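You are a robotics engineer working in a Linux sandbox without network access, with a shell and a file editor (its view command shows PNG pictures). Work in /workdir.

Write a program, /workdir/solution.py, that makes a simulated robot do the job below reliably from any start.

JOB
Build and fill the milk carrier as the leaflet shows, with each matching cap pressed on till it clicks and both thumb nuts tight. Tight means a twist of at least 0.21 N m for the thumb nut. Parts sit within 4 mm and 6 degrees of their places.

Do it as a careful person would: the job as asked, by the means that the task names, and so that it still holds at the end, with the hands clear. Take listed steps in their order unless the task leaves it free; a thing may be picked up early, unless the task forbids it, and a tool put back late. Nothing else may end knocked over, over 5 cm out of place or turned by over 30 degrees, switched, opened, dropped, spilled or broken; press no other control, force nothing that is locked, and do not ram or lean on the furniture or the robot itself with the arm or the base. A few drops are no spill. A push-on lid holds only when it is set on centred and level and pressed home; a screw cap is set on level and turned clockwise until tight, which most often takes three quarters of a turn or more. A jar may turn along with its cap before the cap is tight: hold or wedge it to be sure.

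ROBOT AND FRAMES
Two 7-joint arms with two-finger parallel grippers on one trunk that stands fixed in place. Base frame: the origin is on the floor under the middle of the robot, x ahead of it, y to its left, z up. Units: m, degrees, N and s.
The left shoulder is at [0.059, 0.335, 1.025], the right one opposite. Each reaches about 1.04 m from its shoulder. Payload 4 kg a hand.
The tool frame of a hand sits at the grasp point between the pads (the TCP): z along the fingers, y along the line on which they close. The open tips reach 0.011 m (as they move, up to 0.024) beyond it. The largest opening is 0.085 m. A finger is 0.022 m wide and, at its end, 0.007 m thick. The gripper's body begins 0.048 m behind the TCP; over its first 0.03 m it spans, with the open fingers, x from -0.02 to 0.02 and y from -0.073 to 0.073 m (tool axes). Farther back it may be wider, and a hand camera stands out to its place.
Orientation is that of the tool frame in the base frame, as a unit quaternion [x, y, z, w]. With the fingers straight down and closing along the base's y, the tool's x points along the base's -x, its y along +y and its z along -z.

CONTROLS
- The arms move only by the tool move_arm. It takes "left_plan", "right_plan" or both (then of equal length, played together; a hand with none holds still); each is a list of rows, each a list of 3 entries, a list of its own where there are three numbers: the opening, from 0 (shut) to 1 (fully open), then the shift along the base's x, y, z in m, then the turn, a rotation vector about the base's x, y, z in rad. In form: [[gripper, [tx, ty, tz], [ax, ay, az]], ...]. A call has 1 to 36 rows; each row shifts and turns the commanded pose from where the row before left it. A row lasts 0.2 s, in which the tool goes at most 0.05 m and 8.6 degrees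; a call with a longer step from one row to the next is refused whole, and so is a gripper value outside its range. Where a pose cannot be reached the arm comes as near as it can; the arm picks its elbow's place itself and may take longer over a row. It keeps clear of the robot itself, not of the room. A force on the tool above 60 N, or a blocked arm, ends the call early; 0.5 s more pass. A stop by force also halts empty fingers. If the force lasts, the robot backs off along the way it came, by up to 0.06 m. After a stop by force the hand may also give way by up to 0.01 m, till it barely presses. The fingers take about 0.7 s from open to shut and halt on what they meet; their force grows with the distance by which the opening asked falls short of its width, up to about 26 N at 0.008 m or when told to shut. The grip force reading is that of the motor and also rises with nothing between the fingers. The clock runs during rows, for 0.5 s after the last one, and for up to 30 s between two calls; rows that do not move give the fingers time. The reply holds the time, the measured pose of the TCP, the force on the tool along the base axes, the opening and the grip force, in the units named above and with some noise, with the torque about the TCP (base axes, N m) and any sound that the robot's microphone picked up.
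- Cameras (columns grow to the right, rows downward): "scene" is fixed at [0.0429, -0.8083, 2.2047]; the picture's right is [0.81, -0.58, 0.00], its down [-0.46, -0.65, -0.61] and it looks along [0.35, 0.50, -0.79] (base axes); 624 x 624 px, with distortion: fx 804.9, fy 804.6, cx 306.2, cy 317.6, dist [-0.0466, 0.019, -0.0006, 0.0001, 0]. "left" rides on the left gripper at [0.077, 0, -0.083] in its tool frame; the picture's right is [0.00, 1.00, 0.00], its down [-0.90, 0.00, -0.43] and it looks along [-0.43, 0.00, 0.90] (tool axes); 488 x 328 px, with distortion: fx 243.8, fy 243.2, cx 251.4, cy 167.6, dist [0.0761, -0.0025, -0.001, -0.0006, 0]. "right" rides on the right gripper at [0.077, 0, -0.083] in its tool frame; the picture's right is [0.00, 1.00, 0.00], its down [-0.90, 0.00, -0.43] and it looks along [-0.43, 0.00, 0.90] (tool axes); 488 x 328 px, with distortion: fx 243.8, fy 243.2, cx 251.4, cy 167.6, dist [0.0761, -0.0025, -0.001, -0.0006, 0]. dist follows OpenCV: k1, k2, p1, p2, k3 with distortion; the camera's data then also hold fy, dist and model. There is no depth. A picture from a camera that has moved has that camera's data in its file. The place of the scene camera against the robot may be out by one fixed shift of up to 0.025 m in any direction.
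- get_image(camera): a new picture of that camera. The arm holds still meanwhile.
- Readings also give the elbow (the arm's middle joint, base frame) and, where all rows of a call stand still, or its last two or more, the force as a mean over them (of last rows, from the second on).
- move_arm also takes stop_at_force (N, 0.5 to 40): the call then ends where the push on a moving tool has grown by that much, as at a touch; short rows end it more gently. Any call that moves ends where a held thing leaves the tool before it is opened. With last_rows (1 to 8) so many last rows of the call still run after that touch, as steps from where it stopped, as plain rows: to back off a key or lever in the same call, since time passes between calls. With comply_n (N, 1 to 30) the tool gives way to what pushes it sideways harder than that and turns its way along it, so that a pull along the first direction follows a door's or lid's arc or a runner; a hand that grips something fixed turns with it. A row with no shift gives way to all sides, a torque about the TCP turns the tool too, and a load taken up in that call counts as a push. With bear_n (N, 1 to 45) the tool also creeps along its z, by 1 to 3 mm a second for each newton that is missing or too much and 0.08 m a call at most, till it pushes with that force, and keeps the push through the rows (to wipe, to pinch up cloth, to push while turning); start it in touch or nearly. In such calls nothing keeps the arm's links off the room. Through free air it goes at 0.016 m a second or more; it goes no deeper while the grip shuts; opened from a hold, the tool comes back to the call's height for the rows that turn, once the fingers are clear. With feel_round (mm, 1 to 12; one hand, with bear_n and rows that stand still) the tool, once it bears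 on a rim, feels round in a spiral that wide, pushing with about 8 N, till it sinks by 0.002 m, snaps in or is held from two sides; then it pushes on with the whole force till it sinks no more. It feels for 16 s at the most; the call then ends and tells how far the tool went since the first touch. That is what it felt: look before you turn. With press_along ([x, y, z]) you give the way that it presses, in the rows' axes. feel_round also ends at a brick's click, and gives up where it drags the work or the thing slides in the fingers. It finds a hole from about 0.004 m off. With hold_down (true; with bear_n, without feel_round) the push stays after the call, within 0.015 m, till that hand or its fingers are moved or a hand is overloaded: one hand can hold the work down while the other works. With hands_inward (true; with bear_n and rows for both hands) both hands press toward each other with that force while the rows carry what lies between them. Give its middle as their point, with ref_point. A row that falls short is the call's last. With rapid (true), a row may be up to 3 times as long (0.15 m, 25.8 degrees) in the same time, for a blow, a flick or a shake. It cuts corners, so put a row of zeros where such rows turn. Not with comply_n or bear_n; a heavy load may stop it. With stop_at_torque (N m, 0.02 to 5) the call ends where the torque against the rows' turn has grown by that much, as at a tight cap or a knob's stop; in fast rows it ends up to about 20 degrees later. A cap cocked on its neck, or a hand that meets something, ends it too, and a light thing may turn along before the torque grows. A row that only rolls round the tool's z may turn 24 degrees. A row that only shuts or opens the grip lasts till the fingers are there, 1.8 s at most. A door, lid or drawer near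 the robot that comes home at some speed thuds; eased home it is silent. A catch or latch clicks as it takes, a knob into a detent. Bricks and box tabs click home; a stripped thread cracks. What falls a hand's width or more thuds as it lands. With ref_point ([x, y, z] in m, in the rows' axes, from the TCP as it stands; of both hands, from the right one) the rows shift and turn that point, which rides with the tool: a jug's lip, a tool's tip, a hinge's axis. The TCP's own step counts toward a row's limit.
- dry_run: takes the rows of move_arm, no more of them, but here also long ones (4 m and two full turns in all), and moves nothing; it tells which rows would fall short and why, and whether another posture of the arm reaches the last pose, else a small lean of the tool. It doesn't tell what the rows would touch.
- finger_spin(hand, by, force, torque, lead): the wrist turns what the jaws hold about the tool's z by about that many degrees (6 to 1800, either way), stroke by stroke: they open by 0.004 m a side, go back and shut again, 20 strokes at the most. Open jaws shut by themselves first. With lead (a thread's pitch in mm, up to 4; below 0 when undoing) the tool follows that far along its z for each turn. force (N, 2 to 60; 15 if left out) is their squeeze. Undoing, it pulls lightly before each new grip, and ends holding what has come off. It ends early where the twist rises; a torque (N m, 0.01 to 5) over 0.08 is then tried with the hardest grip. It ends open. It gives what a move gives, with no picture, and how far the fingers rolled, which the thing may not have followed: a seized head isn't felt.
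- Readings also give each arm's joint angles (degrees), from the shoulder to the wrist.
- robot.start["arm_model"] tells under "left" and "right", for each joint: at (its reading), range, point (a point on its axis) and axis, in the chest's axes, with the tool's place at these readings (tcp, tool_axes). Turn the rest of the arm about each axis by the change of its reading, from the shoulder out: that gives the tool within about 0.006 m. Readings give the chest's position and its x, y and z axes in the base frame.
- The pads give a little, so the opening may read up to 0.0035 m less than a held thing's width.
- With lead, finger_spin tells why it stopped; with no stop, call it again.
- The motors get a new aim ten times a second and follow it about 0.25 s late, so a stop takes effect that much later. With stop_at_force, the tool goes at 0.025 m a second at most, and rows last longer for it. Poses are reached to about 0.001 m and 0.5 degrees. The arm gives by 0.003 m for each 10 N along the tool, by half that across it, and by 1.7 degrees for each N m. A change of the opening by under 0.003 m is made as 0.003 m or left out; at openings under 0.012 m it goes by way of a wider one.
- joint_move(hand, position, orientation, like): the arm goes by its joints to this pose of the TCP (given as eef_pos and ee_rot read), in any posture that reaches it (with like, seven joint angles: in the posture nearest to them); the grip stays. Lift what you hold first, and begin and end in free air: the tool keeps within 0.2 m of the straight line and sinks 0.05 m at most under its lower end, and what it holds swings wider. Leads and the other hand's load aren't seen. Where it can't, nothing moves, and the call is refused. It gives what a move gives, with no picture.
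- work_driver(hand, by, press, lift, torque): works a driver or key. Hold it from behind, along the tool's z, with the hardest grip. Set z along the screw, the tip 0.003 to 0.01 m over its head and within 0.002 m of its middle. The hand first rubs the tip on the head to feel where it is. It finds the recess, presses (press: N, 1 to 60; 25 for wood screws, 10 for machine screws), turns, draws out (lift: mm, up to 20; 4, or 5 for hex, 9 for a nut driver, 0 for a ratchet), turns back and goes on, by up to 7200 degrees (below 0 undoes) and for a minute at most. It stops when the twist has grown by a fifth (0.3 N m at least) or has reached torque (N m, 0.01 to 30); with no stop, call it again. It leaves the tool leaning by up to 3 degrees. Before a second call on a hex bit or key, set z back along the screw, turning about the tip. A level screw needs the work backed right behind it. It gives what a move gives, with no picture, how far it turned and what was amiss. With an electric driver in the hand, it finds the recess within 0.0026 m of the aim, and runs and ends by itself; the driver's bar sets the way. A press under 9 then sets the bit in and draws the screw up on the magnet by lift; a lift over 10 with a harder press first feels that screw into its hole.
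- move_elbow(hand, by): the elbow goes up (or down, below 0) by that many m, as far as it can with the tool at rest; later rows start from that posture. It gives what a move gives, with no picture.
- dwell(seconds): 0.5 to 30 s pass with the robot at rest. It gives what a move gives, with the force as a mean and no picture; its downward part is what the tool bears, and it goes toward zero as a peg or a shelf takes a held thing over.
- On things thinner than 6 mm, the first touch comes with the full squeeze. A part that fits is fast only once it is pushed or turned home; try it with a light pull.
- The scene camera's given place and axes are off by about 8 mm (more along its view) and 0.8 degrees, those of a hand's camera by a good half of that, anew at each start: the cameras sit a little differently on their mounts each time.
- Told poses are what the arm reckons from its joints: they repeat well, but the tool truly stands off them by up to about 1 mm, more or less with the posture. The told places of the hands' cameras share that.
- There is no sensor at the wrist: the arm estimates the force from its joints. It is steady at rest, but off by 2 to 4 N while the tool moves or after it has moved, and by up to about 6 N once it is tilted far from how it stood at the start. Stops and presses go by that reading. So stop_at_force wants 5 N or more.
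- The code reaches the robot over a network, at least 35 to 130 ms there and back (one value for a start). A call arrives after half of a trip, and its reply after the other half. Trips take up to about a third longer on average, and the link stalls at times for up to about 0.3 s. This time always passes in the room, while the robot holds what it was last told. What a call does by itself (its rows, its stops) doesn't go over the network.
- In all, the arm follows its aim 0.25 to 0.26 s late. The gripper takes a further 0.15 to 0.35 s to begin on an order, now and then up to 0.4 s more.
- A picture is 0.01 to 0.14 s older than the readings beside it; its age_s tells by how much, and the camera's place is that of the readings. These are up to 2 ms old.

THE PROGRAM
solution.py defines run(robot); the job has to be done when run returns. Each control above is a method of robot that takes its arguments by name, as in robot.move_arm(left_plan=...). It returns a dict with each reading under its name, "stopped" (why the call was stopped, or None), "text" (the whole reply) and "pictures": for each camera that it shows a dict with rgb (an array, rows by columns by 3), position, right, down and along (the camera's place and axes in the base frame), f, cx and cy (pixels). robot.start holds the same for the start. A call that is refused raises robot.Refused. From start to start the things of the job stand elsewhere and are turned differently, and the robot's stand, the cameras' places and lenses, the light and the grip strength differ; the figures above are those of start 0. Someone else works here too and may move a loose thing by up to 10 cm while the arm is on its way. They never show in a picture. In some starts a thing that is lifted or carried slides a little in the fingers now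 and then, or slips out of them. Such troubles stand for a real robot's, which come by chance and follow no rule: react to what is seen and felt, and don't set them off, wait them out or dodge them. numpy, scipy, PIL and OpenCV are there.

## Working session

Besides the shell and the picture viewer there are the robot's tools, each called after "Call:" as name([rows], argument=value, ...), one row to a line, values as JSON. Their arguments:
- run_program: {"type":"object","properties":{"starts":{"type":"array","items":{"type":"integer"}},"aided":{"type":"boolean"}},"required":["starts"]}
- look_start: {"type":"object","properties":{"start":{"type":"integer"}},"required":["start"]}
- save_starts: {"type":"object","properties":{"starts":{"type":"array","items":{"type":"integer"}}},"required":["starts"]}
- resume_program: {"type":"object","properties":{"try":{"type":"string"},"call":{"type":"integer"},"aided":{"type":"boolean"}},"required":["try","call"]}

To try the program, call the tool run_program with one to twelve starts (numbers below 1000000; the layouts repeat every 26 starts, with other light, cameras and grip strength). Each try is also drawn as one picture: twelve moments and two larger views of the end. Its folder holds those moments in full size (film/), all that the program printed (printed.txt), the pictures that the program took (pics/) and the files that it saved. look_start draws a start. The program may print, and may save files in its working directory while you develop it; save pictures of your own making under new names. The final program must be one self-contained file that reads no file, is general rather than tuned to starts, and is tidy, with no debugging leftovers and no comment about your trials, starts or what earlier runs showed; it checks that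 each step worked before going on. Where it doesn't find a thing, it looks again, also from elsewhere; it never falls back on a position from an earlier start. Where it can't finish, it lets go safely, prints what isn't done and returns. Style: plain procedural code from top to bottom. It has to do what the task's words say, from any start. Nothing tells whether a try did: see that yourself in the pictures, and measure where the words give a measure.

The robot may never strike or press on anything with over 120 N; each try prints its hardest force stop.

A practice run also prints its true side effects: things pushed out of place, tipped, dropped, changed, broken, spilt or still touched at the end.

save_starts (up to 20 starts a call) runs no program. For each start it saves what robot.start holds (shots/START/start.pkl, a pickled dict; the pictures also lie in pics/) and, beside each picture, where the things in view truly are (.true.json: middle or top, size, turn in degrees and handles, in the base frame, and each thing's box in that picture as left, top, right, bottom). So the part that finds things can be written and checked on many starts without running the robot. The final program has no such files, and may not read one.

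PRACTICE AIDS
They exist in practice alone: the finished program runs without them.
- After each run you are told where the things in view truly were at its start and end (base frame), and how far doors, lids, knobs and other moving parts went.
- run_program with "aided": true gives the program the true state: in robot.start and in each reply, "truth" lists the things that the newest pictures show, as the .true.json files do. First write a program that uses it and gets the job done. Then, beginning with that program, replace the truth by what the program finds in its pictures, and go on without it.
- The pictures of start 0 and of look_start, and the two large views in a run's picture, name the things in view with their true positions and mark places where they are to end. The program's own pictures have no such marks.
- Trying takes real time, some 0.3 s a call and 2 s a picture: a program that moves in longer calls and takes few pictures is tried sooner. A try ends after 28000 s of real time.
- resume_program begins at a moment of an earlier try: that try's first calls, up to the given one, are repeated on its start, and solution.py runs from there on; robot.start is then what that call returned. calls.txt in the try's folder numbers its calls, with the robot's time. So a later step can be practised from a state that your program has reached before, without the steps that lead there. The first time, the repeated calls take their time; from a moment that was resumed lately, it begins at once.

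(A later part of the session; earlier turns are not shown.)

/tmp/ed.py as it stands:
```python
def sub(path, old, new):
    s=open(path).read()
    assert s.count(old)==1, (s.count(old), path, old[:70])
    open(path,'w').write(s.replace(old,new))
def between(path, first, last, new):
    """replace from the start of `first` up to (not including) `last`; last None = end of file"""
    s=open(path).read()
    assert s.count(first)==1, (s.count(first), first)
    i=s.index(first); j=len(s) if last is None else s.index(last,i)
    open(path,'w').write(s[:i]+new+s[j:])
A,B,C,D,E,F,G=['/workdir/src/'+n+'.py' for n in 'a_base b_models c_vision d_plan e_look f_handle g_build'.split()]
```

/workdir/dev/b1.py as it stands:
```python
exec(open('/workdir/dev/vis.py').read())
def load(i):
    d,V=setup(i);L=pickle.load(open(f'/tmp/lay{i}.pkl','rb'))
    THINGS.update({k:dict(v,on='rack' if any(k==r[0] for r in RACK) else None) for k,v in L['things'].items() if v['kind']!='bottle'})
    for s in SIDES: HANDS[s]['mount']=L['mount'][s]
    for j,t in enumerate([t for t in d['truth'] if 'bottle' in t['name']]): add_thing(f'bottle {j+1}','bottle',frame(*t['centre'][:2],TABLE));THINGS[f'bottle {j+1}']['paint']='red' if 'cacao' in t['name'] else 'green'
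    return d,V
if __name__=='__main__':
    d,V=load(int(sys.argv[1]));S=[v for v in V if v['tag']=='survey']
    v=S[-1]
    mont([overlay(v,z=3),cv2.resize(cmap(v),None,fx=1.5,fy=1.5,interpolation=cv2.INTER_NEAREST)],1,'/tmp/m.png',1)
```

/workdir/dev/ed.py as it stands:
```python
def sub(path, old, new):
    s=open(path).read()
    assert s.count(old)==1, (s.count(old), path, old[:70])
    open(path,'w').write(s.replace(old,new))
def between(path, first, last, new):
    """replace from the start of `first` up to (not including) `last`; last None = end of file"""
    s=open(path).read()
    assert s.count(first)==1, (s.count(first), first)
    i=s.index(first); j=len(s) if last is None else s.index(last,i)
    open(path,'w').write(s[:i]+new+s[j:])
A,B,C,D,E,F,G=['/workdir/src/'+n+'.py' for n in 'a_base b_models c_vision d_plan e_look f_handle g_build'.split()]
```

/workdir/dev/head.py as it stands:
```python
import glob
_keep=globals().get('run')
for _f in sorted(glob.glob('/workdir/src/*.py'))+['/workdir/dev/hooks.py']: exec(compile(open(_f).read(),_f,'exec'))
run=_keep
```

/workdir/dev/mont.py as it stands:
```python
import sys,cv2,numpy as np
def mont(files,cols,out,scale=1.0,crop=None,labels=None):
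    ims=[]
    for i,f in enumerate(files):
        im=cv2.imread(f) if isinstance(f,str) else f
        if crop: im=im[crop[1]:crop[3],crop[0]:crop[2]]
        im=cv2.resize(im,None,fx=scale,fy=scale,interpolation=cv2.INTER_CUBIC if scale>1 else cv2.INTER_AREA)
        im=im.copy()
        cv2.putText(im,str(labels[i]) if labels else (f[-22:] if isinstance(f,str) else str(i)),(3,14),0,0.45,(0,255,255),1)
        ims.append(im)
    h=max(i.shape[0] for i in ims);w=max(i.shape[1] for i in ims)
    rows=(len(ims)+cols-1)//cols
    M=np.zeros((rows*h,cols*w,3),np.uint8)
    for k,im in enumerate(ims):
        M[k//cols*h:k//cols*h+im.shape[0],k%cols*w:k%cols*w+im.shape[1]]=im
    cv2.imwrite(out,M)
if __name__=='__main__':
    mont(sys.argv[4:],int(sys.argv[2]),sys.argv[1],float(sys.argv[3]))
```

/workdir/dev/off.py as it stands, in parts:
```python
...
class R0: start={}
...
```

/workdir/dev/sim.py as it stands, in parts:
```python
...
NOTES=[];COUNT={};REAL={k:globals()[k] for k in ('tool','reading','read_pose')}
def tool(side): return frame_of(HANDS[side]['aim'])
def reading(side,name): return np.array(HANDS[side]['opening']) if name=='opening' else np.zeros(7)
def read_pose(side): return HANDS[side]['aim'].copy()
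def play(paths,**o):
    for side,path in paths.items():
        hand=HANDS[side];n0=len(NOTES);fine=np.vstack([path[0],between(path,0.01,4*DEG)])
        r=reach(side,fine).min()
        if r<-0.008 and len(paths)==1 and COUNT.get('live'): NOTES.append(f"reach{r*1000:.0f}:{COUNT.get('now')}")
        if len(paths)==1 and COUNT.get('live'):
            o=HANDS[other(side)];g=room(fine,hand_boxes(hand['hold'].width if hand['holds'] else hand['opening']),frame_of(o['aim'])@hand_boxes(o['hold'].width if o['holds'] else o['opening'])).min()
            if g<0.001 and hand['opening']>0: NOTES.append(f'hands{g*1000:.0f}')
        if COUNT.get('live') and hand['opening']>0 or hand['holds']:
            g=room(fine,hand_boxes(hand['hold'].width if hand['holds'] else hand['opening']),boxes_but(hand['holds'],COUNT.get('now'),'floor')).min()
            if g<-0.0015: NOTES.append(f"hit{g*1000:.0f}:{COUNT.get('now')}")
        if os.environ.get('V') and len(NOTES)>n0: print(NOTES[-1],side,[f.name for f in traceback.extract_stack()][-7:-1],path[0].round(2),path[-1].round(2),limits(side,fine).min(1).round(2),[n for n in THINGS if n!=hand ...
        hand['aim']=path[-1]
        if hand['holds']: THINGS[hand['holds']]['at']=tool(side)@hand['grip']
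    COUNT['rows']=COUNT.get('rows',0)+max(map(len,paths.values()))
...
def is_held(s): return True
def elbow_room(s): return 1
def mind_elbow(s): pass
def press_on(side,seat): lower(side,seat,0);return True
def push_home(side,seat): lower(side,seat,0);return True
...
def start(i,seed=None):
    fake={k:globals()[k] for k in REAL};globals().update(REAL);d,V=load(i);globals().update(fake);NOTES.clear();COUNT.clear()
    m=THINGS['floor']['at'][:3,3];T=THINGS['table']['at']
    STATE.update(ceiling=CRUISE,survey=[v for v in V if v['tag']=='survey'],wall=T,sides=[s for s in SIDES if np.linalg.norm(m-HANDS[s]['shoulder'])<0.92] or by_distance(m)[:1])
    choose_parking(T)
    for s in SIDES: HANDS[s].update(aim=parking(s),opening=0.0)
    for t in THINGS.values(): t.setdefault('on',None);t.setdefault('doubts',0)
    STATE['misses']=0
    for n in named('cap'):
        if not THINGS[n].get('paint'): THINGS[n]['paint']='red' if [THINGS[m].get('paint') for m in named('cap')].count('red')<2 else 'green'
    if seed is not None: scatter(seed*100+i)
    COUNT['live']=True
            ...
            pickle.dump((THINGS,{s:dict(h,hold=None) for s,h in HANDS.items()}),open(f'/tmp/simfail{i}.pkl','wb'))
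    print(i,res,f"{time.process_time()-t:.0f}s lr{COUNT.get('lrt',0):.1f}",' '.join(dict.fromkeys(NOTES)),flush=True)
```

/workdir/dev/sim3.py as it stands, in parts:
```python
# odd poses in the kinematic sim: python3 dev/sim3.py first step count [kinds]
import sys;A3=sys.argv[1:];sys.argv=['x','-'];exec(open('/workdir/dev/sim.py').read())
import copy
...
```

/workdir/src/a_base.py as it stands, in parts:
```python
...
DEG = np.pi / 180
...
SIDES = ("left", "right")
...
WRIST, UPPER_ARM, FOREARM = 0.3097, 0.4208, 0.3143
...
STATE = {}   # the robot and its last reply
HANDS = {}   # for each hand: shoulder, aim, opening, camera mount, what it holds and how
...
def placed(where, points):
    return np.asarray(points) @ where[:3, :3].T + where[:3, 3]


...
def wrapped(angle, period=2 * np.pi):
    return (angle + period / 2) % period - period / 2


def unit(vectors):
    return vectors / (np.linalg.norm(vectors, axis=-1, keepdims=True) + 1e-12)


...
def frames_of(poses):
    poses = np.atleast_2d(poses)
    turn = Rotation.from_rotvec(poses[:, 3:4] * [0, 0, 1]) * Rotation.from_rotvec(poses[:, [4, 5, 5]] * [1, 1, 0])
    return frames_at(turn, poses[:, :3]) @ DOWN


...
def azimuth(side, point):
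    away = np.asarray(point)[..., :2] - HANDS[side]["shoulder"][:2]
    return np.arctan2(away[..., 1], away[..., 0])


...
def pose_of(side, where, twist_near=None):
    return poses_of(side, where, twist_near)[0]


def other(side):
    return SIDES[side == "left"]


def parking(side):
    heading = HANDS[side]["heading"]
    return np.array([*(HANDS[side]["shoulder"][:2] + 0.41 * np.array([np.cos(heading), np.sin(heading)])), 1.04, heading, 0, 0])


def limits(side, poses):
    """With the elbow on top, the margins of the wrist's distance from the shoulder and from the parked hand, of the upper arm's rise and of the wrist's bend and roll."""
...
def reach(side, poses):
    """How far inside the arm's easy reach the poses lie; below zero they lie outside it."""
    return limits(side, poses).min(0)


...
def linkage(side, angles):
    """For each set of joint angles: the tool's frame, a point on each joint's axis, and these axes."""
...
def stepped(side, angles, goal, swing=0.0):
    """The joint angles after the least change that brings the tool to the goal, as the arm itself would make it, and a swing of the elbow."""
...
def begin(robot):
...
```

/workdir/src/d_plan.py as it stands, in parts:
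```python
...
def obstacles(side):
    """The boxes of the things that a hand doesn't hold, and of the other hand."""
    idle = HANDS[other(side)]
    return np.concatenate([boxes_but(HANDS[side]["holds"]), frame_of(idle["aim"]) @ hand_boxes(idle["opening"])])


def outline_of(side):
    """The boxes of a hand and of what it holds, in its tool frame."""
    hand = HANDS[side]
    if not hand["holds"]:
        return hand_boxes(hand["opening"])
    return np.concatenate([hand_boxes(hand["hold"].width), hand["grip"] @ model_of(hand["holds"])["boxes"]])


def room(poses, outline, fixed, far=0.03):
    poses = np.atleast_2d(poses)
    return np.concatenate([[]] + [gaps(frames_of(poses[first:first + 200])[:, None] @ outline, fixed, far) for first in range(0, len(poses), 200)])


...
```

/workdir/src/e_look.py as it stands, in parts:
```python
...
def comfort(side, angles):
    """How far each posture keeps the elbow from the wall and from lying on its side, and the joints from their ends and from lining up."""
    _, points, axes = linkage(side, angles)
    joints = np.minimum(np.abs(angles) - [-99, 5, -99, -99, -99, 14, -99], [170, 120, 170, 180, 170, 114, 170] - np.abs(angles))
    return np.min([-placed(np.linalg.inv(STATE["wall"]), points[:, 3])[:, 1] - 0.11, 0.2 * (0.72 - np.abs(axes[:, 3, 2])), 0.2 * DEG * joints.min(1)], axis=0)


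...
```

```bash
cd /workdir; cat > /tmp/chk2.py <<'E'
import re,sys
exec(open('/workdir/dev/off.py').read())
np.set_printoptions(precision=1,suppress=True,linewidth=200)
st=pickle.load(open('/workdir/shots/3/start.pkl','rb'));R0.start=st;STATE['robot']=R0
rows_=[]
for run in sorted(glob.glob('/workdir/runs/03[34]_start*')):
  last={}
  for l in open(f'{run}/log.txt'):
    m=re.match(r'\s+\[(\d+) t\d+\] (\w+) (left|right) (\d+) .*? j(\[.*?\])',l)
    if not m: continue
    n,call,side,rows,q=m.groups();q=np.array(eval(q),float);rows=int(rows)
    if side in last and call=='move_arm' and 'stopped' not in l and (rows<=4 or 'stop_at' in l):
        q0=last[side];near=np.maximum(np.abs(q0),np.abs(q))
        if np.abs(q-q0).max()>2 and (near[6]>120 or near[5]>100 or near[4]>120 or min(q0[5],q[5])<25 or min(q0[1],q[1])<15) and q[5]>0:
            T0,T1=linkage(side,np.array([q0,q]))[0];p0=pose_of(side,T0);p1=pose_of(side,T1,p0[3]);a=q0[None]
            for g in frames_of(np.linspace(p0,p1,min(rows,4)+1)[1:]): a=stepped(side,a,g)
            d=np.linalg.norm(linkage(side,a)[1][0,3]-linkage(side,q[None])[1][0,3])*1000
            rows_.append((d,run[-8:],n,side,rows,q0,q,a[0]))
    last[side]=q
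print(len(rows_),np.percentile([r[0] for r in rows_],[50,90,99]))
for r in sorted(rows_,key=lambda r:-r[0])[:25]: print('%.0f'%r[0],*r[1:5],r[5].astype(int),r[6].astype(int),r[7].round().astype(int))
E
python3 /tmp/chk2.py; python3 - <<'E'
import re,glob,numpy as np
Q={'left':[],'right':[]}
for run in glob.glob('/workdir/runs/03[34]_start*'):
  if run.endswith('133'): continue
  for l in open(f'{run}/log.txt'):
    m=re.match(r'\s+\[(\d+) t\d+\] (\w+) (left|right) (\d+) .*? j(\[.*?\])',l)
    if m: Q[m[3]].append(eval(m[5]))
for s in Q: print(s);print(np.percentile(Q[s],[0,0.2,2,50,98,99.8,100],axis=0).round())
E
```

```text
left
[[ -63.    9.  -50.    1.  -77.    6. -138.]
 [ -61.   11.  -46.    2.  -54.   24.  -94.]
 [ -31.   14.  -37.   24.  -42.   31.  -53.]
 [  16.   47.   -3.   62.    2.   70.    7.]
 [  48.   69.   44.  102.   25.   97.  149.]
 [  62.   80.   62.  119.   34.  107.  165.]
 [  83.   86.   79.  121.   44.  112.  176.]]
right
[[-118.    8.  -86.   23.  -53.   -9. -176.]
 [-104.    9.  -74.   26.  -38.   -7. -167.]
 [ -77.   14.  -57.   33.  -26.   31. -154.]
 [  -1.   43.  -14.   72.    8.   66.   -1.]
 [  38.   71.   38.  116.   42.   92.   82.]
 [  51.   86.   65.  121.   50.  105.  121.]
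 [  78.   92.   80.  122.   62.  111.  141.]]Traceback (most recent call last):
  File "/tmp/chk2.py", line 15, in <module>
    T0,T1=linkage(side,np.array([q0,q]))[0];p0=pose_of(side,T0);p1=pose_of(side,T1,p0[3]);a=q0[None]
                                               ~~~~~~~^^^^^^^^^
  File "/workdir/src/a_base.py", line 192, in pose_of
    return poses_of(side, where, twist_near)[0]
           ~~~~~~~~^^^^^^^^^^^^^^^^^^^^^^^^^
  File "/workdir/src/a_base.py", line 185, in poses_of
    near = azimuth(side, frames[:, :3, 3] - WRIST * frames[:, :3, 2]) if twist_near is None else twist_near
           ~~~~~~~^^^^^^^^^^^^^^^^^^^^^^^^^^^^^^^^^^^^^^^^^^^^^^^^^^^
  File "/workdir/src/a_base.py", line 177, in azimuth
    away = np.asarray(point)[..., :2] - HANDS[side]["shoulder"][:2]
                                        ~~~~~^^^^^^
KeyError: 'left'
```

```bash
cd /workdir; sed -i "s/;STATE\['robot'\]=R0/;begin(R0)/" /tmp/chk2.py; python3 /tmp/chk2.py; grep -nE "j\[-?[0-9]+, -?[0-9]+, -?[0-9]+, -?[0-9]+, -?[0-9]+, -[0-9]+," runs/03[34]_*/log.txt | grep -v start133 | cut -c1-200 | head
```

```text
215 [ 0.8  3.7 15.6]
27 start132 126 left 6 [ 47  53   3  40   7  79 -50] [ 44  70   2   2   1 106 -47] [ 44  66   1  11   2 101 -47]
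24 start107 411 left 4 [ 2 58 -2 31  3 95 21] [  1  72 -35   1  35 111  10] [  1  68   0   8   1 107  11]
16 start107 470 left 4 [ 22  11  -9 116   5  19  -4] [  7  26 -29  89   5  52  24] [ 11  25 -22  89   0  52  28]
13 start132 135 left 1 [ 44  66   3  12  -1 100 -47] [ 44  70   4   2  -2 106 -47] [ 44  68   3   6  -1 104 -47]
11 start132 144 left 1 [ 45  66   7  10  -5 101 -47] [ 44  70   6   2  -4 106 -47] [ 44  69   7   5  -5 104 -47]
8 start110 641 right 3 [ 12  59  15  32 -11 105   5] [ 16  38  18  75 -12  69  14] [ 14  37  15  76 -10  68  12]
8 start132 197 left 2 [ 48  67  46  10 -42 103 -43] [ 45  69  45   2 -43 107 -46] [ 46  68  45   5 -43 106 -45]
8 start132 148 left 1 [ 44  66   7  10  -5 101 -46] [ 44  69   7   3  -5 106 -47] [ 44  68   7   6  -5 105 -47]
7 start132 166 left 1 [ 45  66  15  11 -13 100 -46] [ 44  69  15   4 -13 105 -46] [ 44  68  15   6 -13 104 -46]
7 start110 450 left 4 [   0   59   20   35  -28   75 -136] [   2   38    2   92  -38   28 -100] [   3   37    3   93  -37   28 -101]
7 start107 418 left 3 [  1  73 -36   1  37 112  10] [-10  54 -39  41  33  92  -4] [-11  54 -42  42  35  92  -5]
6 start133 473 left 2 [  -8   57   -6  101 -141   94  112] [  -6   61   -2   95 -132   94  107] [  -7   61   -3   95 -131   93  108]
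5 start132 131 left 1 [ 44  67   1   8   1 102 -47] [ 44  70   1   3   0 105 -47] [ 44  69   1   5   0 104 -47]
5 start132 162 left 1 [ 45  67  12  10 -10 101 -46] [ 44  68  12   5 -10 104 -47] [ 44  67  12   7 -10 103 -47]
5 start119 111 left 9 [-28  49 -18  49   8  93 150] [-30  48 -16  55   6  88 152] [-31  48 -18  55   8  88 151]
5 start132 185 left 1 [ 46  68  38   5 -36 105 -45] [ 45  70  41   2 -39 107 -46] [ 45  70  38   3 -36 106 -45]
5 start109 142 left 9 [  8  52 -29  43  19  93 149] [  5  52 -31  49  21  89 149] [  6  52 -29  49  19  89 150]
4 start132 140 left 1 [ 44  67   6   9  -4 102 -47] [ 44  69   6   4  -4 105 -47] [ 44  68   6   5  -4 104 -47]
4 start126 202 right 3 [-65  17 -20 111  -1  61 141] [-65  23 -21 116   2  50 139] [-64  23 -19 116   1  50 140]
4 start123 56 right 9 [-65  14 -19 107   5  54   3] [-69  17 -20 109   7  50   4] [-67  17 -18 109   6  50   5]
4 start123 261 right 10 [-82  13  -6 116   2  56   0] [-84  17  -8 121   3  48  -1] [-82  17  -6 121   2  48   0]
4 start132 190 left 1 [ 47  68  41   8 -38 104 -45] [ 46  69  41   4 -39 106 -46] [ 46  69  41   5 -38 105 -46]
4 start131 539 right 4 [ 10  32   8  97  41  35 -80] [ 20  47  22 103  50  14 -99] [  20   47   21  103   51   14 -100]
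4 start123 26 right 4 [-88  10  -6  98 -22  50  48] [-91  14  -4  85  -7  73  44] [-89  14  -1  85  -8  73  44]
3 _start82 41 left 3 [-20  14 -11  90  -2  50  12] [-15  23 -12  84   2  39   4] [-14  23 -10  84   1  39   5]
runs/033_start105/log.txt:691:   [543 t1084] move_arm right 5 {} pos[721.8, -407.7, 795.2] F[2.4, -1.6, 0.1] op54.4 j[29, 57, 41, 102, 21, -7, -67] ez1.25 wall 0.69  
runs/033_start105/log.txt:693:   [545 t1087] move_arm right 10 {'stop_at_force': 8} pos[745.3, -422.1, 765.8] F[-0.5, -0.1, 0.6] op54.1 j[25, 62, 38, 97, 20, -8, -67] ez1.22 wall 0.71  
runs/033_start105/log.txt:694:   [546 t1089] move_arm right 2 {} pos[745.2, -422.2, 765.9] F[-0.9, -0.5, 0.6] op27.5 j[25, 62, 38, 97, 20, -8, -67] ez1.22 wall 0.71  
runs/033_start105/log.txt:695:   [547 t1090] move_arm right 3 {'stop_at_force': 20} pos[745.0, -422.0, 777.9] F[0.6, -0.5, -1.5] op27.5 j[25, 60, 38, 97, 21, -7, -66] ez1.23 wall 0.71  
runs/033_start105/log.txt:699:   [549 t1106] move_arm right 28 {} pos[549.1, 202.2, 800.9] F[-0.3, 1.1, -0.3] op27.5 j[73, 57, 31, 92, 30, -4, -65] ez1.25 wall 0.53  
runs/033_start105/log.txt:700:   [551 t1109] move_arm right 7 {'stop_at_force': 8} pos[549.1, 202.8, 774.0] F[0.2, 0.9, 0.1] op27.5 j[74, 60, 33, 92, 27, -7, -65] ez1.23 wall 0.51  
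runs/033_start105/log.txt:701:   [552 t1110] move_arm right 5 {'stop_at_force': 8} pos[549.9, 202.6, 766.0] F[0.5, 0.2, 2.6] op27.5 j[75, 62, 35, 92, 30, -9, -69] ez1.22 wall 0.50  
runs/033_start105/log.txt:702:   [553 t1112] move_arm right 2 {} pos[549.2, 202.1, 764.2] F[1.2, -0.4, -2.6] op41.7 j[75, 62, 35, 92, 30, -9, -69] ez1.22 wall 0.50  
runs/033_start105/log.txt:703:   [554 t1113] move_arm right 5 {} pos[524.8, 188.2, 792.5] F[1.6, 0.0, -0.6] op41.7 j[78, 57, 37, 98, 29, -9, -68] ez1.25 wall 0.51  
runs/034_start131/log.txt:674:   [531 t1031] move_arm right 5 {} pos[724.9, -406.8, 794.3] F[-1.9, 1.9, -0.1] op54.1 j[30, 58, 42, 102, 26, -9, -73] ez1.25 wall 0.69  
```

```bash
cd /workdir; cat > /tmp/chk3.py <<'E'
import re,sys
exec(open('/workdir/dev/off.py').read())
np.set_printoptions(precision=1,suppress=True,linewidth=200)
st=pickle.load(open('/workdir/shots/3/start.pkl','rb'));R0.start=st;begin(R0)
S=[]
for run in sorted(glob.glob('/workdir/runs/03[1234]_start*')):
  last={}
  if not os.path.exists(f'{run}/log.txt'): continue
  for l in open(f'{run}/log.txt'):
    m=re.match(r'\s+\[(\d+) t\d+\] (\w+) (left|right) (\d+) .*? j(\[.*?\])',l)
    if not m: continue
    n,call,side,rows,q=m.groups();q=np.array(eval(q),float);rows=int(rows)
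    if side in last and call=='move_arm' and 'stopped' not in l and (rows<=3 or 'stop_at' in l and rows<12):
        q0=last[side];near=np.maximum(np.abs(q0),np.abs(q))
        if np.abs(q-q0).max()>6 and (near[6]>135 or near[5]>100 or near[4]>135) and min(q[3],q0[3])>20:
            T0,T1=linkage(side,np.array([q0,q]))[0];p0=pose_of(side,T0);p1=pose_of(side,T1,p0[3])
            S.append((run[-8:],n,side,rows,q0,q,frames_of(np.linspace(p0,p1,7)[1:])))
    last[side]=q
print(len(S))
LIM=np.array([175,126,175,999,175,117,175])
def pred(s,wf):
    a=s[4][None].copy()
    for g in s[6]:
        where,points,axes=linkage(s[2],a);J=np.concatenate([np.cross(axes,where[:,None,:3,3]-points),axes],2)[0].T
        e=np.r_[(g-where[0])[:3,3],Rotation.from_matrix(g[:3,:3]@where[0,:3,:3].T).as_rotvec()]
        d=np.linalg.pinv(J)@e;w=wf(LIM-np.abs(a[0]),d*a[0]>0)
        a=a+w*(np.linalg.pinv(J*w)@e)/DEG
    return a
def errs(wf): return np.array([np.linalg.norm(linkage(s[2],pred(s,wf))[1][0,3]-linkage(s[2],s[5][None])[1][0,3])*1000 for s in S])
e0=errs(lambda r,t:np.ones(7));print('plain',np.sqrt((e0**2).mean()))
for s,e in sorted(zip(S,e0),key=lambda x:-x[1])[:40]: print('%.0f'%e,*s[:4],s[4].astype(int),s[5].astype(int),pred(s,lambda r,t:np.ones(7))[0].round().astype(int))
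for z in (10,15,20,30,45):
  for p in (0.5,1,2):
    for tw in (0,1):
      e=errs(lambda r,t:np.where(t|(not tw),np.clip(r/z,0.02,1)**p,1));print(z,p,tw,'%.1f'%np.sqrt((e**2).mean()),end=' | ')
  print()
E
OMP_NUM_THREADS=1 python3 /tmp/chk3.py
```

```text
68
plain 24.75686422304272
52 start133 698 left 3 [   0   34  -17   72 -169  -67  175] [  -4   53  -39   50 -146  -70  168] [   4   49  -16   51 -167  -66  177]
51 start133 683 left 3 [   1   53  -24   52 -159  -62  174] [ -12   45  -42   74 -146  -62  160] [  -4   41  -24   74 -161  -58  169]
48 start133 583 left 3 [   2   52  -20   53 -163  -61  175] [ -10   44  -38   74 -150  -60  162] [  -2   40  -21   74 -164  -57  172]
48 start133 589 left 3 [   0   27  -14   84 -173  -64  175] [ -22   19  -42   90 -167  -76  168] [  -3   15  -15   91 -176  -75  177]
43 start133 639 left 2 [ -14   26  -35   86 -164  -69  167] [ -30   23  -55   89 -161  -78  162] [ -19   18  -36   89 -169  -76  170]
43 start133 635 left 2 [  -4   41  -24   74 -161  -58  169] [ -15   36  -42   81 -153  -65  161] [  -7   32  -26   81 -164  -62  169]
41 start133 546 left 2 [ -10   27  -30   81 -165  -71  169] [ -13   40  -44   71 -150  -71  162] [  -6   36  -29   71 -161  -68  169]
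40 start133 544 left 2 [ -17   18  -34   89 -170  -76  170] [ -20   31  -48   81 -155  -74  161] [ -12   27  -33   81 -164  -71  168]
39 start133 687 left 2 [  -6   33  -25   81 -164  -62  170] [ -18   28  -43   86 -159  -70  163] [  -8   25  -27   86 -168  -68  170]
39 start133 598 left 2 [  -1   34  -18   72 -169  -66  174] [  -4   47  -33   59 -153  -68  168] [   3   44  -17   59 -166  -66  175]
39 start133 587 left 2 [  -4   37  -24   78 -164  -60  170] [ -16   32  -40   84 -157  -67  163] [  -7   29  -25   84 -166  -65  170]
39 start133 594 left 2 [ -12   17  -26   90 -173  -75  174] [ -16   30  -41   81 -159  -73  164] [  -7   27  -25   81 -168  -71  171]
39 start133 596 left 2 [ -13   28  -35   81 -163  -71  167] [ -14   41  -47   71 -148  -72  160] [  -8   37  -33   71 -158  -69  167]
38 start133 696 left 2 [  -7   26  -25   82 -168  -70  171] [ -11   38  -39   71 -154  -70  165] [  -4   35  -24   71 -165  -68  172]
38 start133 689 left 2 [ -15   27  -36   86 -163  -69  166] [ -29   23  -54   89 -161  -77  162] [ -19   19  -38   89 -168  -75  169]
38 start133 646 left 2 [  -7   26  -26   82 -168  -71  171] [ -11   38  -39   71 -154  -70  164] [  -4   35  -24   71 -164  -68  171]
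37 start133 637 left 2 [  -6   33  -25   81 -164  -62  170] [ -18   28  -42   86 -159  -70  164] [  -9   25  -27   86 -167  -68  171]
37 start133 694 left 2 [  -7   16  -20   90 -174  -75  175] [ -13   28  -36   81 -162  -72  167] [  -3   25  -20   81 -170  -70  174]
36 start133 497 left 2 [ -10   19  -44   93 -155  -69  154] [ -29   23  -57   85 -157  -83  155] [ -20   19  -42   85 -164  -81  161]
36 start133 685 left 3 [   1   40  -16   75 -168  -57  174] [  -9   34  -31   81 -160  -63  167] [  -1   32  -17   81 -169  -61  174]
35 start133 648 left 2 [  -1   34  -18   72 -169  -67  174] [  -4   46  -32   59 -155  -67  169] [   2   44  -17   59 -167  -65  176]
35 start133 644 left 2 [  -8   16  -21   90 -174  -75  175] [ -13   28  -36   81 -162  -72  167] [  -4   25  -21   81 -170  -70  174]
34 start133 548 left 2 [  -5   36  -27   72 -162  -68  170] [  -7   48  -40   58 -148  -69  166] [  -2   45  -26   58 -160  -66  172]
32 start133 550 left 2 [   0   44  -22   59 -163  -66  173] [  -1   58  -37   42 -146  -70  171] [   3   55  -21   42 -161  -67  177]
29 start133 631 left 2 [  -1   53  -27   53 -155  -62  172] [  -8   48  -38   68 -147  -62  163] [  -4   46  -28   68 -156  -59  168]
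23 start133 649 left 2 [  -4   46  -32   59 -155  -67  169] [  -2   59  -42   41 -142  -71  170] [   1   57  -31   41 -153  -69  174]
22 start133 599 left 2 [  -4   47  -33   59 -153  -68  168] [  -3   59  -43   42 -141  -71  169] [   0   57  -32   42 -151  -69  173]
17 start133 585 left 2 [  -3   41  -22   75 -163  -57  171] [  -7   38  -29   78 -159  -60  167] [  -4   37  -23   78 -164  -59  170]
17 start133 661 left 2 [  2  83 -94  45 -91 -77 175] [   3   84 -101   44  -85  -81  176] [  3  82 -94  44 -91 -78 176]
8 start110 641 right 3 [ 12  59  15  32 -11 105   5] [ 16  38  18  75 -12  69  14] [ 14  38  15  75 -10  69  12]
6 start133 473 left 2 [  -8   57   -6  101 -141   94  112] [  -6   61   -2   95 -132   94  107] [  -7   61   -3   95 -131   93  108]
6 start133 581 left 2 [  -2   69  -62   31 -120  -75  169] [ -10   62  -61   53 -124  -72  159] [ -10   63  -63   53 -122  -73  158]
5 start133 699 left 2 [  -4   53  -39   50 -146  -70  168] [   2   65  -42   29 -141  -73  175] [   2   64  -38   29 -144  -72  176]
5 start133 551 left 2 [  -1   58  -37   42 -146  -70  171] [   2   65  -40   29 -142  -72  175] [   2   64  -37   29 -145  -71  176]
5 start133 702 left 3 [   2   65  -42   29 -141  -72  174] [   0   73  -42   37 -136  -59  170] [   0   73  -40   37 -138  -58  171]
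4 start126 202 right 3 [-65  17 -20 111  -1  61 141] [-65  23 -21 116   2  50 139] [-64  23 -19 116   1  50 140]
4 start133 681 left 2 [  -1   68  -59   30 -124  -74  170] [  -9   61  -58   52 -127  -71  160] [  -9   61  -60   52 -126  -72  159]
4 start133 629 left 2 [  -1   68  -55   30 -128  -74  171] [  -8   59  -54   53 -130  -69  161] [  -8   59  -55   53 -129  -70  160]
4 start133 553 left 3 [   2   65  -40   29 -142  -72  175] [   0   73  -40   36 -138  -59  171] [   0   73  -38   36 -140  -59  172]
2 start133 627 left 2 [  -2   75  -51   37 -126  -61  168] [  -2   70  -54   34 -127  -69  169] [  -2   70  -53   34 -128  -69  169]
10 0.5 0 25.1 | 10 0.5 1 23.7 | 10 1 0 25.8 | 10 1 1 23.2 | 10 2 0 28.2 | 10 2 1 25.0 | 
15 0.5 0 25.2 | 15 0.5 1 23.4 | 15 1 0 26.0 | 15 1 1 22.7 | 15 2 0 29.4 | 15 2 1 24.8 | 
20 0.5 0 25.3 | 20 0.5 1 23.1 | 20 1 0 26.1 | 20 1 1 22.2 | 20 2 0 30.9 | 20 2 1 24.8 | 
30 0.5 0 25.4 | 30 0.5 1 22.6 | 30 1 0 26.8 | 30 1 1 21.8 | 30 2 0 32.1 | 30 2 1 25.2 | 
45 0.5 0 25.5 | 45 0.5 1 22.1 | 45 1 0 27.9 | 45 1 1 21.7 | 45 2 0 41.4 | 45 2 1 25.6 | 
```

```bash
cd /workdir; python3 - <<'E'
exec(open('/workdir/dev/ed.py').read())
sub(E,'[170, 120, 170, 180, 170, 114, 170]','[158, 120, 158, 180, 158, 114, 160]')
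S='/workdir/dev/sim.py'
sub(S,"def reading(side,name): return np.array(HANDS[side]['opening']) if name=='opening' else np.zeros(7)",
"""def reading(side,name): return np.array(HANDS[side]['opening']) if name=='opening' else Q[side].copy()
Q={};WORST={}
def note_posture(side):
    q=Q[side];_,p,a=linkage(side,q[None])
    for k,v in (('wall',-placed(np.linalg.inv(STATE['wall']),p[0,3])[1]*100),('j6',q[5]),('j2',q[1]),('-j6',-q[5]),('-j7',-abs(q[6])),('-j5',-abs(q[4])),('-sw',-abs(a[0,3,2])*100)): WORST[k]=min(WORST.get(k,999),round(v))
def track(side,path):
    for g in frames_of(between(path,0.023,4*DEG)):
        q=Q[side][None];n=(stepped(side,q,linkage(side,q)[0][0],DEG)-q)[0];beyond=Q[side]-np.clip(Q[side],-155,155)
        Q[side]=stepped(side,q,g,-np.clip(n@beyond*0.6,-5,5)*DEG)[0];note_posture(side)
class FakeRobot:
    class Refused(Exception): pass
    def __init__(s,start): s.start=start
    def joint_move(s,hand,like,position,orientation):
        q=np.array([like])
        for _ in range(2): q=stepped(hand,q,tool(hand))
        mid=np.linalg.norm((linkage(hand,(q+Q[hand])/2)[0][0]-tool(hand))[:3,3]);WORST['-dev']=min(WORST.get('-dev',0),-round(mid*1000,1))
        if os.environ.get('W'): print('  swing',hand,COUNT.get('now'),HANDS[hand]['holds'],Q[hand].round().astype(int).tolist(),q[0].round().astype(int).tolist(),'%.3f %.3f'%tuple(comfort(hand,np.vstack([Q[hand],q]))),'room %.3f'%room(HANDS[hand]['aim'],outline_of(hand),obstacles(hand))[0])
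        Q[hand]=q[0];note_posture(hand);COUNT['jm']=COUNT.get('jm',0)+1;return {'stopped':None}
def take_reply(r): return r""")
sub(S,"        hand['aim']=path[-1]\n","        hand['aim']=path[-1];track(side,path);COUNT['calls']=COUNT.get('calls',0)+1\n")
sub(S,"def elbow_room(s): return 1\ndef mind_elbow(s): pass\n","if os.environ.get('OFF'):\n    def mind_elbow(s,p): return 36\n")
sub(S,"    for s in SIDES: HANDS[s].update(aim=parking(s),opening=0.0)\n","""    STATE['robot']=FakeRobot(d['start'])
    for s in SIDES: Q[s]=np.array(d['start'][s+'_joint angles'],float);track(s,np.array([HANDS[s]['aim'],parking(s)]));HANDS[s].update(aim=parking(s),opening=0.0)
    WORST.clear()
""")
sub(S,"' '.join(dict.fromkeys(NOTES)),flush=True)","'calls',COUNT['calls'],'jm',COUNT.get('jm',0),*[f'{k} {v}' for k,v in WORST.items()],'|',' '.join(dict.fromkeys(NOTES)),flush=True)")
sub('/workdir/dev/sim3.py',"' '.join(dict.fromkeys(NOTES)),flush=True)","'calls',COUNT.get('calls'),'jm',COUNT.get('jm',0),*[f'{k} {v}' for k,v in WORST.items()],'|',' '.join(dict.fromkeys(NOTES)),flush=True)")
E
ls /tmp/lay*.pkl | wc -l; export OMP_NUM_THREADS=1; (OFF=1 python3 dev/sim.py 3,7, 2>&1 | cut -c1-250) ; 
```

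```text
26
Traceback (most recent call last):
  File "/workdir/dev/sim.py", line 103, in <module>
    for i in ([int(a) for a in ARGS[0].split(',')] if ',' in ARGS[0] else range(int(ARGS[0]),26,int(ARGS[1]))):
               ~~~^^^
ValueError: invalid literal for int() with base 10: ''
```

```bash
cd /workdir; export OMP_NUM_THREADS=1; (OFF=1 python3 dev/sim.py 3,7,8,15 > /tmp/a.txt 2>&1) & (W=1 python3 dev/sim.py 3,7,8,15 > /tmp/b.txt 2>&1); wait; cut -c1-250 /tmp/a.txt; cut -c1-200 /tmp/b.txt | head -120
```

```text
3 ok 61s lr1.7 calls 265 jm 0 wall 16 j6 23 j2 15 -j6 -108 -j7 -141 -j5 -50 -sw -59 | A:block2 A:cap1 A:nut2 F rake | HIGH:sideboard1 HIGH:bottle3
7 ok 71s lr1.6 calls 288 jm 0 wall 14 j6 -18 j2 8 -j6 -103 -j7 -146 -j5 -50 -sw -72 | A:block2 A:cap2 A:nut1 A:nut2 F rake | HIGH:bottle2 HIGH:bottle4 HIGH:nut1
8 ok 56s lr2.2 calls 219 jm 0 wall 34 j6 27 j2 9 -j6 -106 -j7 -132 -j5 -34 -sw -39 | | HIGH:sideboard2 HIGH:bottle2 A:nut2
15 ok 50s lr2.0 calls 215 jm 0 wall 14 j6 28 j2 11 -j6 -109 -j7 -150 -j5 -22 -sw -61 | A:bottle2 | HIGH:longdivider
3 ok 67s lr1.7 calls 273 jm 0 wall 16 j6 23 j2 15 -j6 -108 -j7 -141 -j5 -50 -sw -59 | A:block2 A:cap1 A:nut2 F rake | HIGH:sideboard1 HIGH:bottle3
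  swing right cap 2 None [18, 60, -55, 48, 41, 85, 50] [20, 58, -48, 48, 35, 83, 53] 0.003 0.019 room 0.030
  swing right cap 2 None [20, 58, -48, 48, 35, 83, 53] [21, 56, -41, 48, 29, 82, 55] 0.019 0.036 room 0.030
  swing right nut 1 None [24, 40, 13, 58, -8, 84, 6] [27, 40, 21, 58, -13, 84, 9] 0.106 0.098 room 0.030
  swing right nut 1 None [27, 40, 21, 58, -13, 84, 9] [31, 41, 28, 58, -18, 85, 12] 0.098 0.082 room 0.030
  swing right nut 1 None [-33, 30, -7, 109, -79, 26, 113] [-28, 30, 1, 109, -82, 29, 114] 0.042 0.054 room 0.030
  swing right nut 1 None [-28, 30, 1, 109, -82, 29, 114] [-23, 30, 8, 109, -84, 33, 115] 0.054 0.066 room 0.030
  swing right nut 1 None [-23, 30, 8, 109, -84, 33, 115] [-17, 30, 15, 110, -86, 37, 115] 0.066 0.079 room 0.030
  swing right nut 1 nut 1 [6, 19, 14, 111, -61, 26, 75] [11, 19, 22, 111, -64, 29, 77] 0.044 0.050 room 0.030
  swing right nut 1 nut 1 [11, 19, 22, 111, -64, 29, 77] [17, 20, 29, 111, -67, 31, 79] 0.050 0.052 room 0.030
  swing right nut 1 nut 1 [17, 20, 29, 111, -67, 31, 79] [22, 21, 36, 111, -69, 34, 81] 0.052 0.056 room 0.030
  swing right nut 1 nut 1 [60, 20, 48, 106, -40, 28, 36] [64, 22, 54, 106, -45, 30, 40] 0.050 0.057 room 0.030
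  swing right nut 1 nut 1 [88, 41, 56, 98, -50, 14, 11] [89, 43, 59, 98, -57, 16, 17] 0.001 0.008 room 0.028
  swing right nut 1 nut 1 [89, 43, 59, 98, -57, 16, 17] [91, 45, 63, 98, -64, 19, 22] 0.008 0.017 room 0.028
  swing right nut 1 nut 1 [91, 45, 63, 98, -64, 19, 22] [93, 47, 68, 98, -70, 23, 26] 0.017 0.008 room 0.028
  swing right nut 1 nut 1 [88, 47, 56, 101, -80, 14, 40] [90, 50, 62, 101, -85, 19, 42] 0.001 0.010 room 0.030
  swing right nut 1 nut 1 [88, 58, 59, 104, -114, 23, 69] [86, 55, 54, 103, -117, 18, 74] -0.002 0.011 room 0.028
  swing right nut 1 nut 1 [86, 55, 54, 103, -117, 18, 74] [84, 53, 49, 103, -121, 15, 81] 0.011 0.004 room 0.028
  swing right nut 1 None [86, 46, 47, 107, -114, 8, 80] [87, 47, 49, 107, -108, 10, 73] -0.021 -0.015 room 0.030
  swing right nut 1 None [87, 47, 49, 107, -108, 10, 73] [90, 49, 54, 107, -104, 13, 67] -0.015 -0.003 room 0.030
  swing right nut 1 None [90, 49, 54, 107, -104, 13, 67] [92, 52, 59, 107, -102, 18, 63] -0.003 0.009 room 0.030
  swing right nut 1 None [92, 52, 59, 107, -102, 18, 63] [95, 55, 65, 107, -102, 23, 59] 0.009 -0.006 room 0.030
7 ok 78s lr1.8 calls 303 jm 21 wall 14 j6 8 j2 14 -j6 -102 -j7 -148 -j5 -135 -sw -75 -dev -2.4 | A:block2 A:cap2 A:nut1 A:nut2 F rake | HIGH:bottle2 HIGH:bottle4 HIGH:nut1
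8 ok 61s lr2.2 calls 237 jm 0 wall 34 j6 27 j2 9 -j6 -106 -j7 -132 -j5 -34 -sw -39 | | HIGH:sideboard2 HIGH:bottle2 A:nut2
15 ok 55s lr2.1 calls 222 jm 0 wall 14 j6 28 j2 11 -j6 -109 -j7 -150 -j5 -22 -sw -61 | A:bottle2 | HIGH:longdivider
```

```bash
cd /workdir; python3 - <<'E'
exec(open('/workdir/dev/ed.py').read())
between(A,'def limits(side, poses):','def reach(','''def limits(side, poses):
    """With the elbow on top, the margins of the wrist's distance from the shoulder and from the parked hand, of the upper arm's rise and of the wrist's three joints."""
    poses = np.atleast_2d(poses)
    frames = frames_of(poses)
    across, along = frames[:, :3, 0], frames[:, :3, 2]
    wrist = frames[:, :3, 3] - WRIST * along
    line = wrist - HANDS[side]["shoulder"]
    distance = np.linalg.norm(line, axis=1)
    line = unit(line)
    cosine = np.clip((distance ** 2 + FOREARM ** 2 - UPPER_ARM ** 2) / (2 * distance * FOREARM), -1, 1)[:, None]
    sine, top = np.sqrt(1 - cosine ** 2), unit([0, 0, 1] - line * line[:, 2:])
    forearm = cosine * line - sine * top
    bend = np.arccos(np.clip((forearm * along).sum(1), -1, 1))
    wring = np.arctan2((np.cross(line, top) * along).sum(1), -((sine * line + cosine * top) * along).sum(1))
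    rough = poses[:, 3] - azimuth(side, wrist)
    roll = rough + wrapped(np.arctan2((np.cross(across, forearm) * along).sum(1), (across * forearm).sum(1)) - rough)
    upper = distance[:, None] * line - FOREARM * forearm
    rise = np.arctan2(upper[:, 2], (upper[:, :2] * unit(line[:, :2])).sum(1))
    parked = np.linalg.norm(wrist[:, :2] - parking(other(side))[:2], axis=1)
    angles = np.array([83 * DEG - rise, 135 * DEG - np.abs(wring), 113 * DEG - bend, bend - 18 * DEG, 167 * DEG - np.abs(roll)])
    return np.vstack([0.727 - distance, distance - 0.35, parked - 0.24, 0.2 * angles])


''')
between(E,'def comfort(side, angles):','def swing_elbow','''def comfort(side, angles):
    """How far each posture keeps the elbow from the wall, the joints from their ends and from lining up, and the elbow from lying far over."""
    _, points, axes = linkage(side, angles)
    sizes, over = np.abs(angles), np.abs(np.arcsin(axes[:, 3, 2])) / DEG
    margins = np.column_stack([[158, 120, 158, 180, 158, 114, 160] - sizes, sizes[:, 1] - 5, sizes[:, 5] - 8 - 0.8 * over, 46 - over])
    return np.minimum(-placed(np.linalg.inv(STATE["wall"]), points[:, 3])[:, 1] - 0.11, 0.2 * DEG * margins.min(1))


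''')
E
export OMP_NUM_THREADS=1; (W=1 python3 dev/sim.py 7,1 > /tmp/a.txt 2>&1) & (W=1 python3 dev/sim.py 3,15 > /tmp/b.txt 2>&1); wait; cut -c1-200 /tmp/a.txt /tmp/b.txt | head -120
```

```text
  swing right cap 2 None [18, 60, -55, 48, 41, 85, 50] [20, 58, -48, 48, 35, 83, 53] 0.004 0.025 room 0.030
  swing right cap 2 None [20, 58, -48, 48, 35, 83, 53] [21, 56, -41, 48, 29, 82, 55] 0.025 0.046 room 0.030
  swing left cap 3 None [31, 32, 41, 98, 1, 42, -58] [28, 31, 35, 98, 6, 42, -63] 0.062 0.071 room 0.018
  swing left cap 3 None [28, 31, 35, 98, 6, 42, -63] [24, 30, 29, 98, 11, 43, -67] 0.071 0.082 room 0.018
  swing left cap 3 None [24, 30, 29, 98, 11, 43, -67] [20, 29, 23, 98, 16, 43, -72] 0.082 0.085 room 0.018
  swing left cap 3 None [20, 29, 23, 98, 16, 43, -72] [16, 29, 16, 98, 21, 44, -76] 0.085 0.083 room 0.018
  swing left cap 3 None [16, 29, 16, 98, 21, 44, -76] [11, 28, 10, 97, 25, 45, -79] 0.083 0.076 room 0.018
  swing left bar 1 None [5, 56, -57, 61, 35, 59, 22] [6, 54, -51, 61, 29, 57, 25] 0.008 0.026 room 0.024
  swing left bar 1 None [6, 54, -51, 61, 29, 57, 25] [8, 52, -44, 61, 22, 56, 29] 0.026 0.044 room 0.024
  swing left bar 1 None [8, 52, -44, 61, 22, 56, 29] [10, 50, -38, 62, 16, 55, 32] 0.044 0.061 room 0.024
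  swing left bar 1 None [10, 50, -38, 62, 16, 55, 32] [13, 49, -32, 62, 10, 54, 36] 0.061 0.078 room 0.024
  swing right nut 1 None [24, 40, 13, 58, -8, 84, 6] [27, 40, 21, 58, -13, 84, 9] 0.106 0.104 room 0.030
  swing right nut 1 None [27, 40, 21, 58, -13, 84, 9] [31, 41, 28, 58, -18, 85, 12] 0.104 0.098 room 0.030
  swing right nut 1 None [-33, 30, -7, 109, -79, 26, 113] [-28, 30, 0, 109, -82, 29, 114] 0.052 0.074 room 0.030
  swing right nut 1 None [-28, 30, 0, 109, -82, 29, 114] [-23, 30, 8, 109, -84, 33, 115] 0.074 0.076 room 0.030
  swing right nut 1 None [-23, 30, 8, 109, -84, 33, 115] [-18, 30, 15, 110, -86, 36, 115] 0.076 0.078 room 0.030
  swing right nut 1 nut 1 [-18, 32, 17, 99, -69, 47, 102] [-23, 32, 10, 99, -65, 44, 100] 0.094 0.093 room 0.030
  swing right nut 1 nut 1 [-23, 32, 10, 99, -65, 44, 100] [-28, 32, 3, 99, -62, 41, 98] 0.093 0.093 room 0.030
  swing right nut 1 nut 1 [-28, 32, 3, 99, -62, 41, 98] [-33, 32, -4, 98, -58, 38, 95] 0.093 0.094 room 0.030
  swing right nut 1 nut 1 [-33, 32, -4, 98, -58, 38, 95] [-37, 32, -11, 98, -53, 35, 92] 0.094 0.080 room 0.030
  swing right nut 1 nut 1 [-18, 17, -8, 107, -44, 29, 66] [-23, 18, -14, 107, -40, 27, 63] 0.042 0.044 room 0.030
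  swing right nut 1 nut 1 [-23, 18, -14, 107, -40, 27, 63] [-28, 18, -21, 106, -36, 26, 59] 0.044 0.045 room 0.030
  swing right nut 1 nut 1 [-28, 18, -21, 106, -36, 26, 59] [-33, 19, -27, 106, -31, 25, 55] 0.045 0.035 room 0.030
  swing right nut 1 nut 1 [27, 12, 6, 108, 8, 21, -14] [21, 12, 0, 108, 12, 22, -17] 0.025 0.025 room 0.030
  swing right nut 1 nut 1 [21, 12, 0, 108, 12, 22, -17] [16, 13, -7, 107, 17, 22, -21] 0.025 0.026 room 0.030
  swing right nut 1 nut 1 [16, 13, -7, 107, 17, 22, -21] [11, 13, -13, 107, 21, 23, -25] 0.026 0.028 room 0.030
  swing right nut 1 nut 1 [11, 13, -13, 107, 21, 23, -25] [6, 13, -19, 107, 25, 23, -29] 0.028 0.029 room 0.030
  swing right nut 1 nut 1 [6, 13, -19, 107, 25, 23, -29] [1, 14, -25, 107, 30, 24, -33] 0.029 0.032 room 0.030
7 ok 79s lr1.8 calls 300 jm 28 wall 14 j6 18 j2 9 -j6 -107 -j7 -148 -j5 -119 -sw -70 -dev -0.9 | A:block2 A:cap2 A:nut1 A:nut2 F rake | HIGH:bottle2 HIGH:bottle4 HIGH:nut1
  swing right block 1 None [16, 58, -42, 51, 39, 77, -45] [18, 57, -36, 51, 33, 75, -43] 0.038 0.059 room 0.018
  swing right block 1 None [18, 57, -36, 51, 33, 75, -43] [20, 55, -29, 51, 27, 74, -40] 0.059 0.079 room 0.018
  swing right bar 1 None [-42, 17, -28, 90, 8, 75, -7] [-36, 16, -20, 90, 6, 75, -5] 0.040 0.037 room 0.030
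  swing right bar 1 None [-36, 16, -20, 90, 6, 75, -5] [-31, 15, -13, 91, 3, 75, -3] 0.037 0.035 room 0.030
  swing right bar 1 None [-31, 15, -13, 91, 3, 75, -3] [-25, 15, -5, 91, 1, 75, 0] 0.035 0.033 room 0.030
  swing right nut 2 nut 2 [14, 57, 19, 80, 27, 24, -74] [12, 57, 15, 80, 34, 25, -79] 0.010 0.024 room 0.013
  swing right nut 2 nut 2 [12, 57, 15, 80, 34, 25, -79] [10, 56, 11, 80, 41, 27, -84] 0.024 0.040 room 0.013
  swing right nut 2 nut 2 [4, 42, 2, 72, 34, 47, -68] [8, 42, 8, 72, 29, 45, -65] 0.129 0.115 room 0.030
  swing right nut 2 nut 2 [8, 42, 8, 72, 29, 45, -65] [11, 42, 14, 72, 23, 44, -61] 0.115 0.099 room 0.030
  swing right nut 2 nut 2 [11, 42, 14, 72, 23, 44, -61] [14, 43, 20, 73, 17, 43, -57] 0.099 0.084 room 0.030
  swing right nut 2 nut 2 [14, 43, 20, 73, 17, 43, -57] [17, 43, 26, 73, 11, 42, -53] 0.084 0.070 room 0.030
  swing right nut 2 nut 2 [17, 43, 26, 73, 11, 42, -53] [20, 44, 32, 73, 4, 42, -49] 0.070 0.058 room 0.030
1 ok 72s lr2.3 calls 294 jm 12 wall 18 j6 23 j2 14 -j6 -107 -j7 -151 -j5 -54 -sw -72 -dev -0.6 | A:block1 A:cap4 A:nut2 F rake | HIGH:nut2
3 ok 65s lr1.6 calls 274 jm 0 wall 16 j6 23 j2 15 -j6 -108 -j7 -141 -j5 -50 -sw -59 | A:block2 A:cap1 A:nut2 F rake | HIGH:sideboard1 HIGH:bottle3
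15 ok 55s lr2.2 calls 219 jm 0 wall 13 j6 28 j2 12 -j6 -95 -j7 -150 -j5 -20 -sw -57 | A:bottle2 | HIGH:longdivider
```

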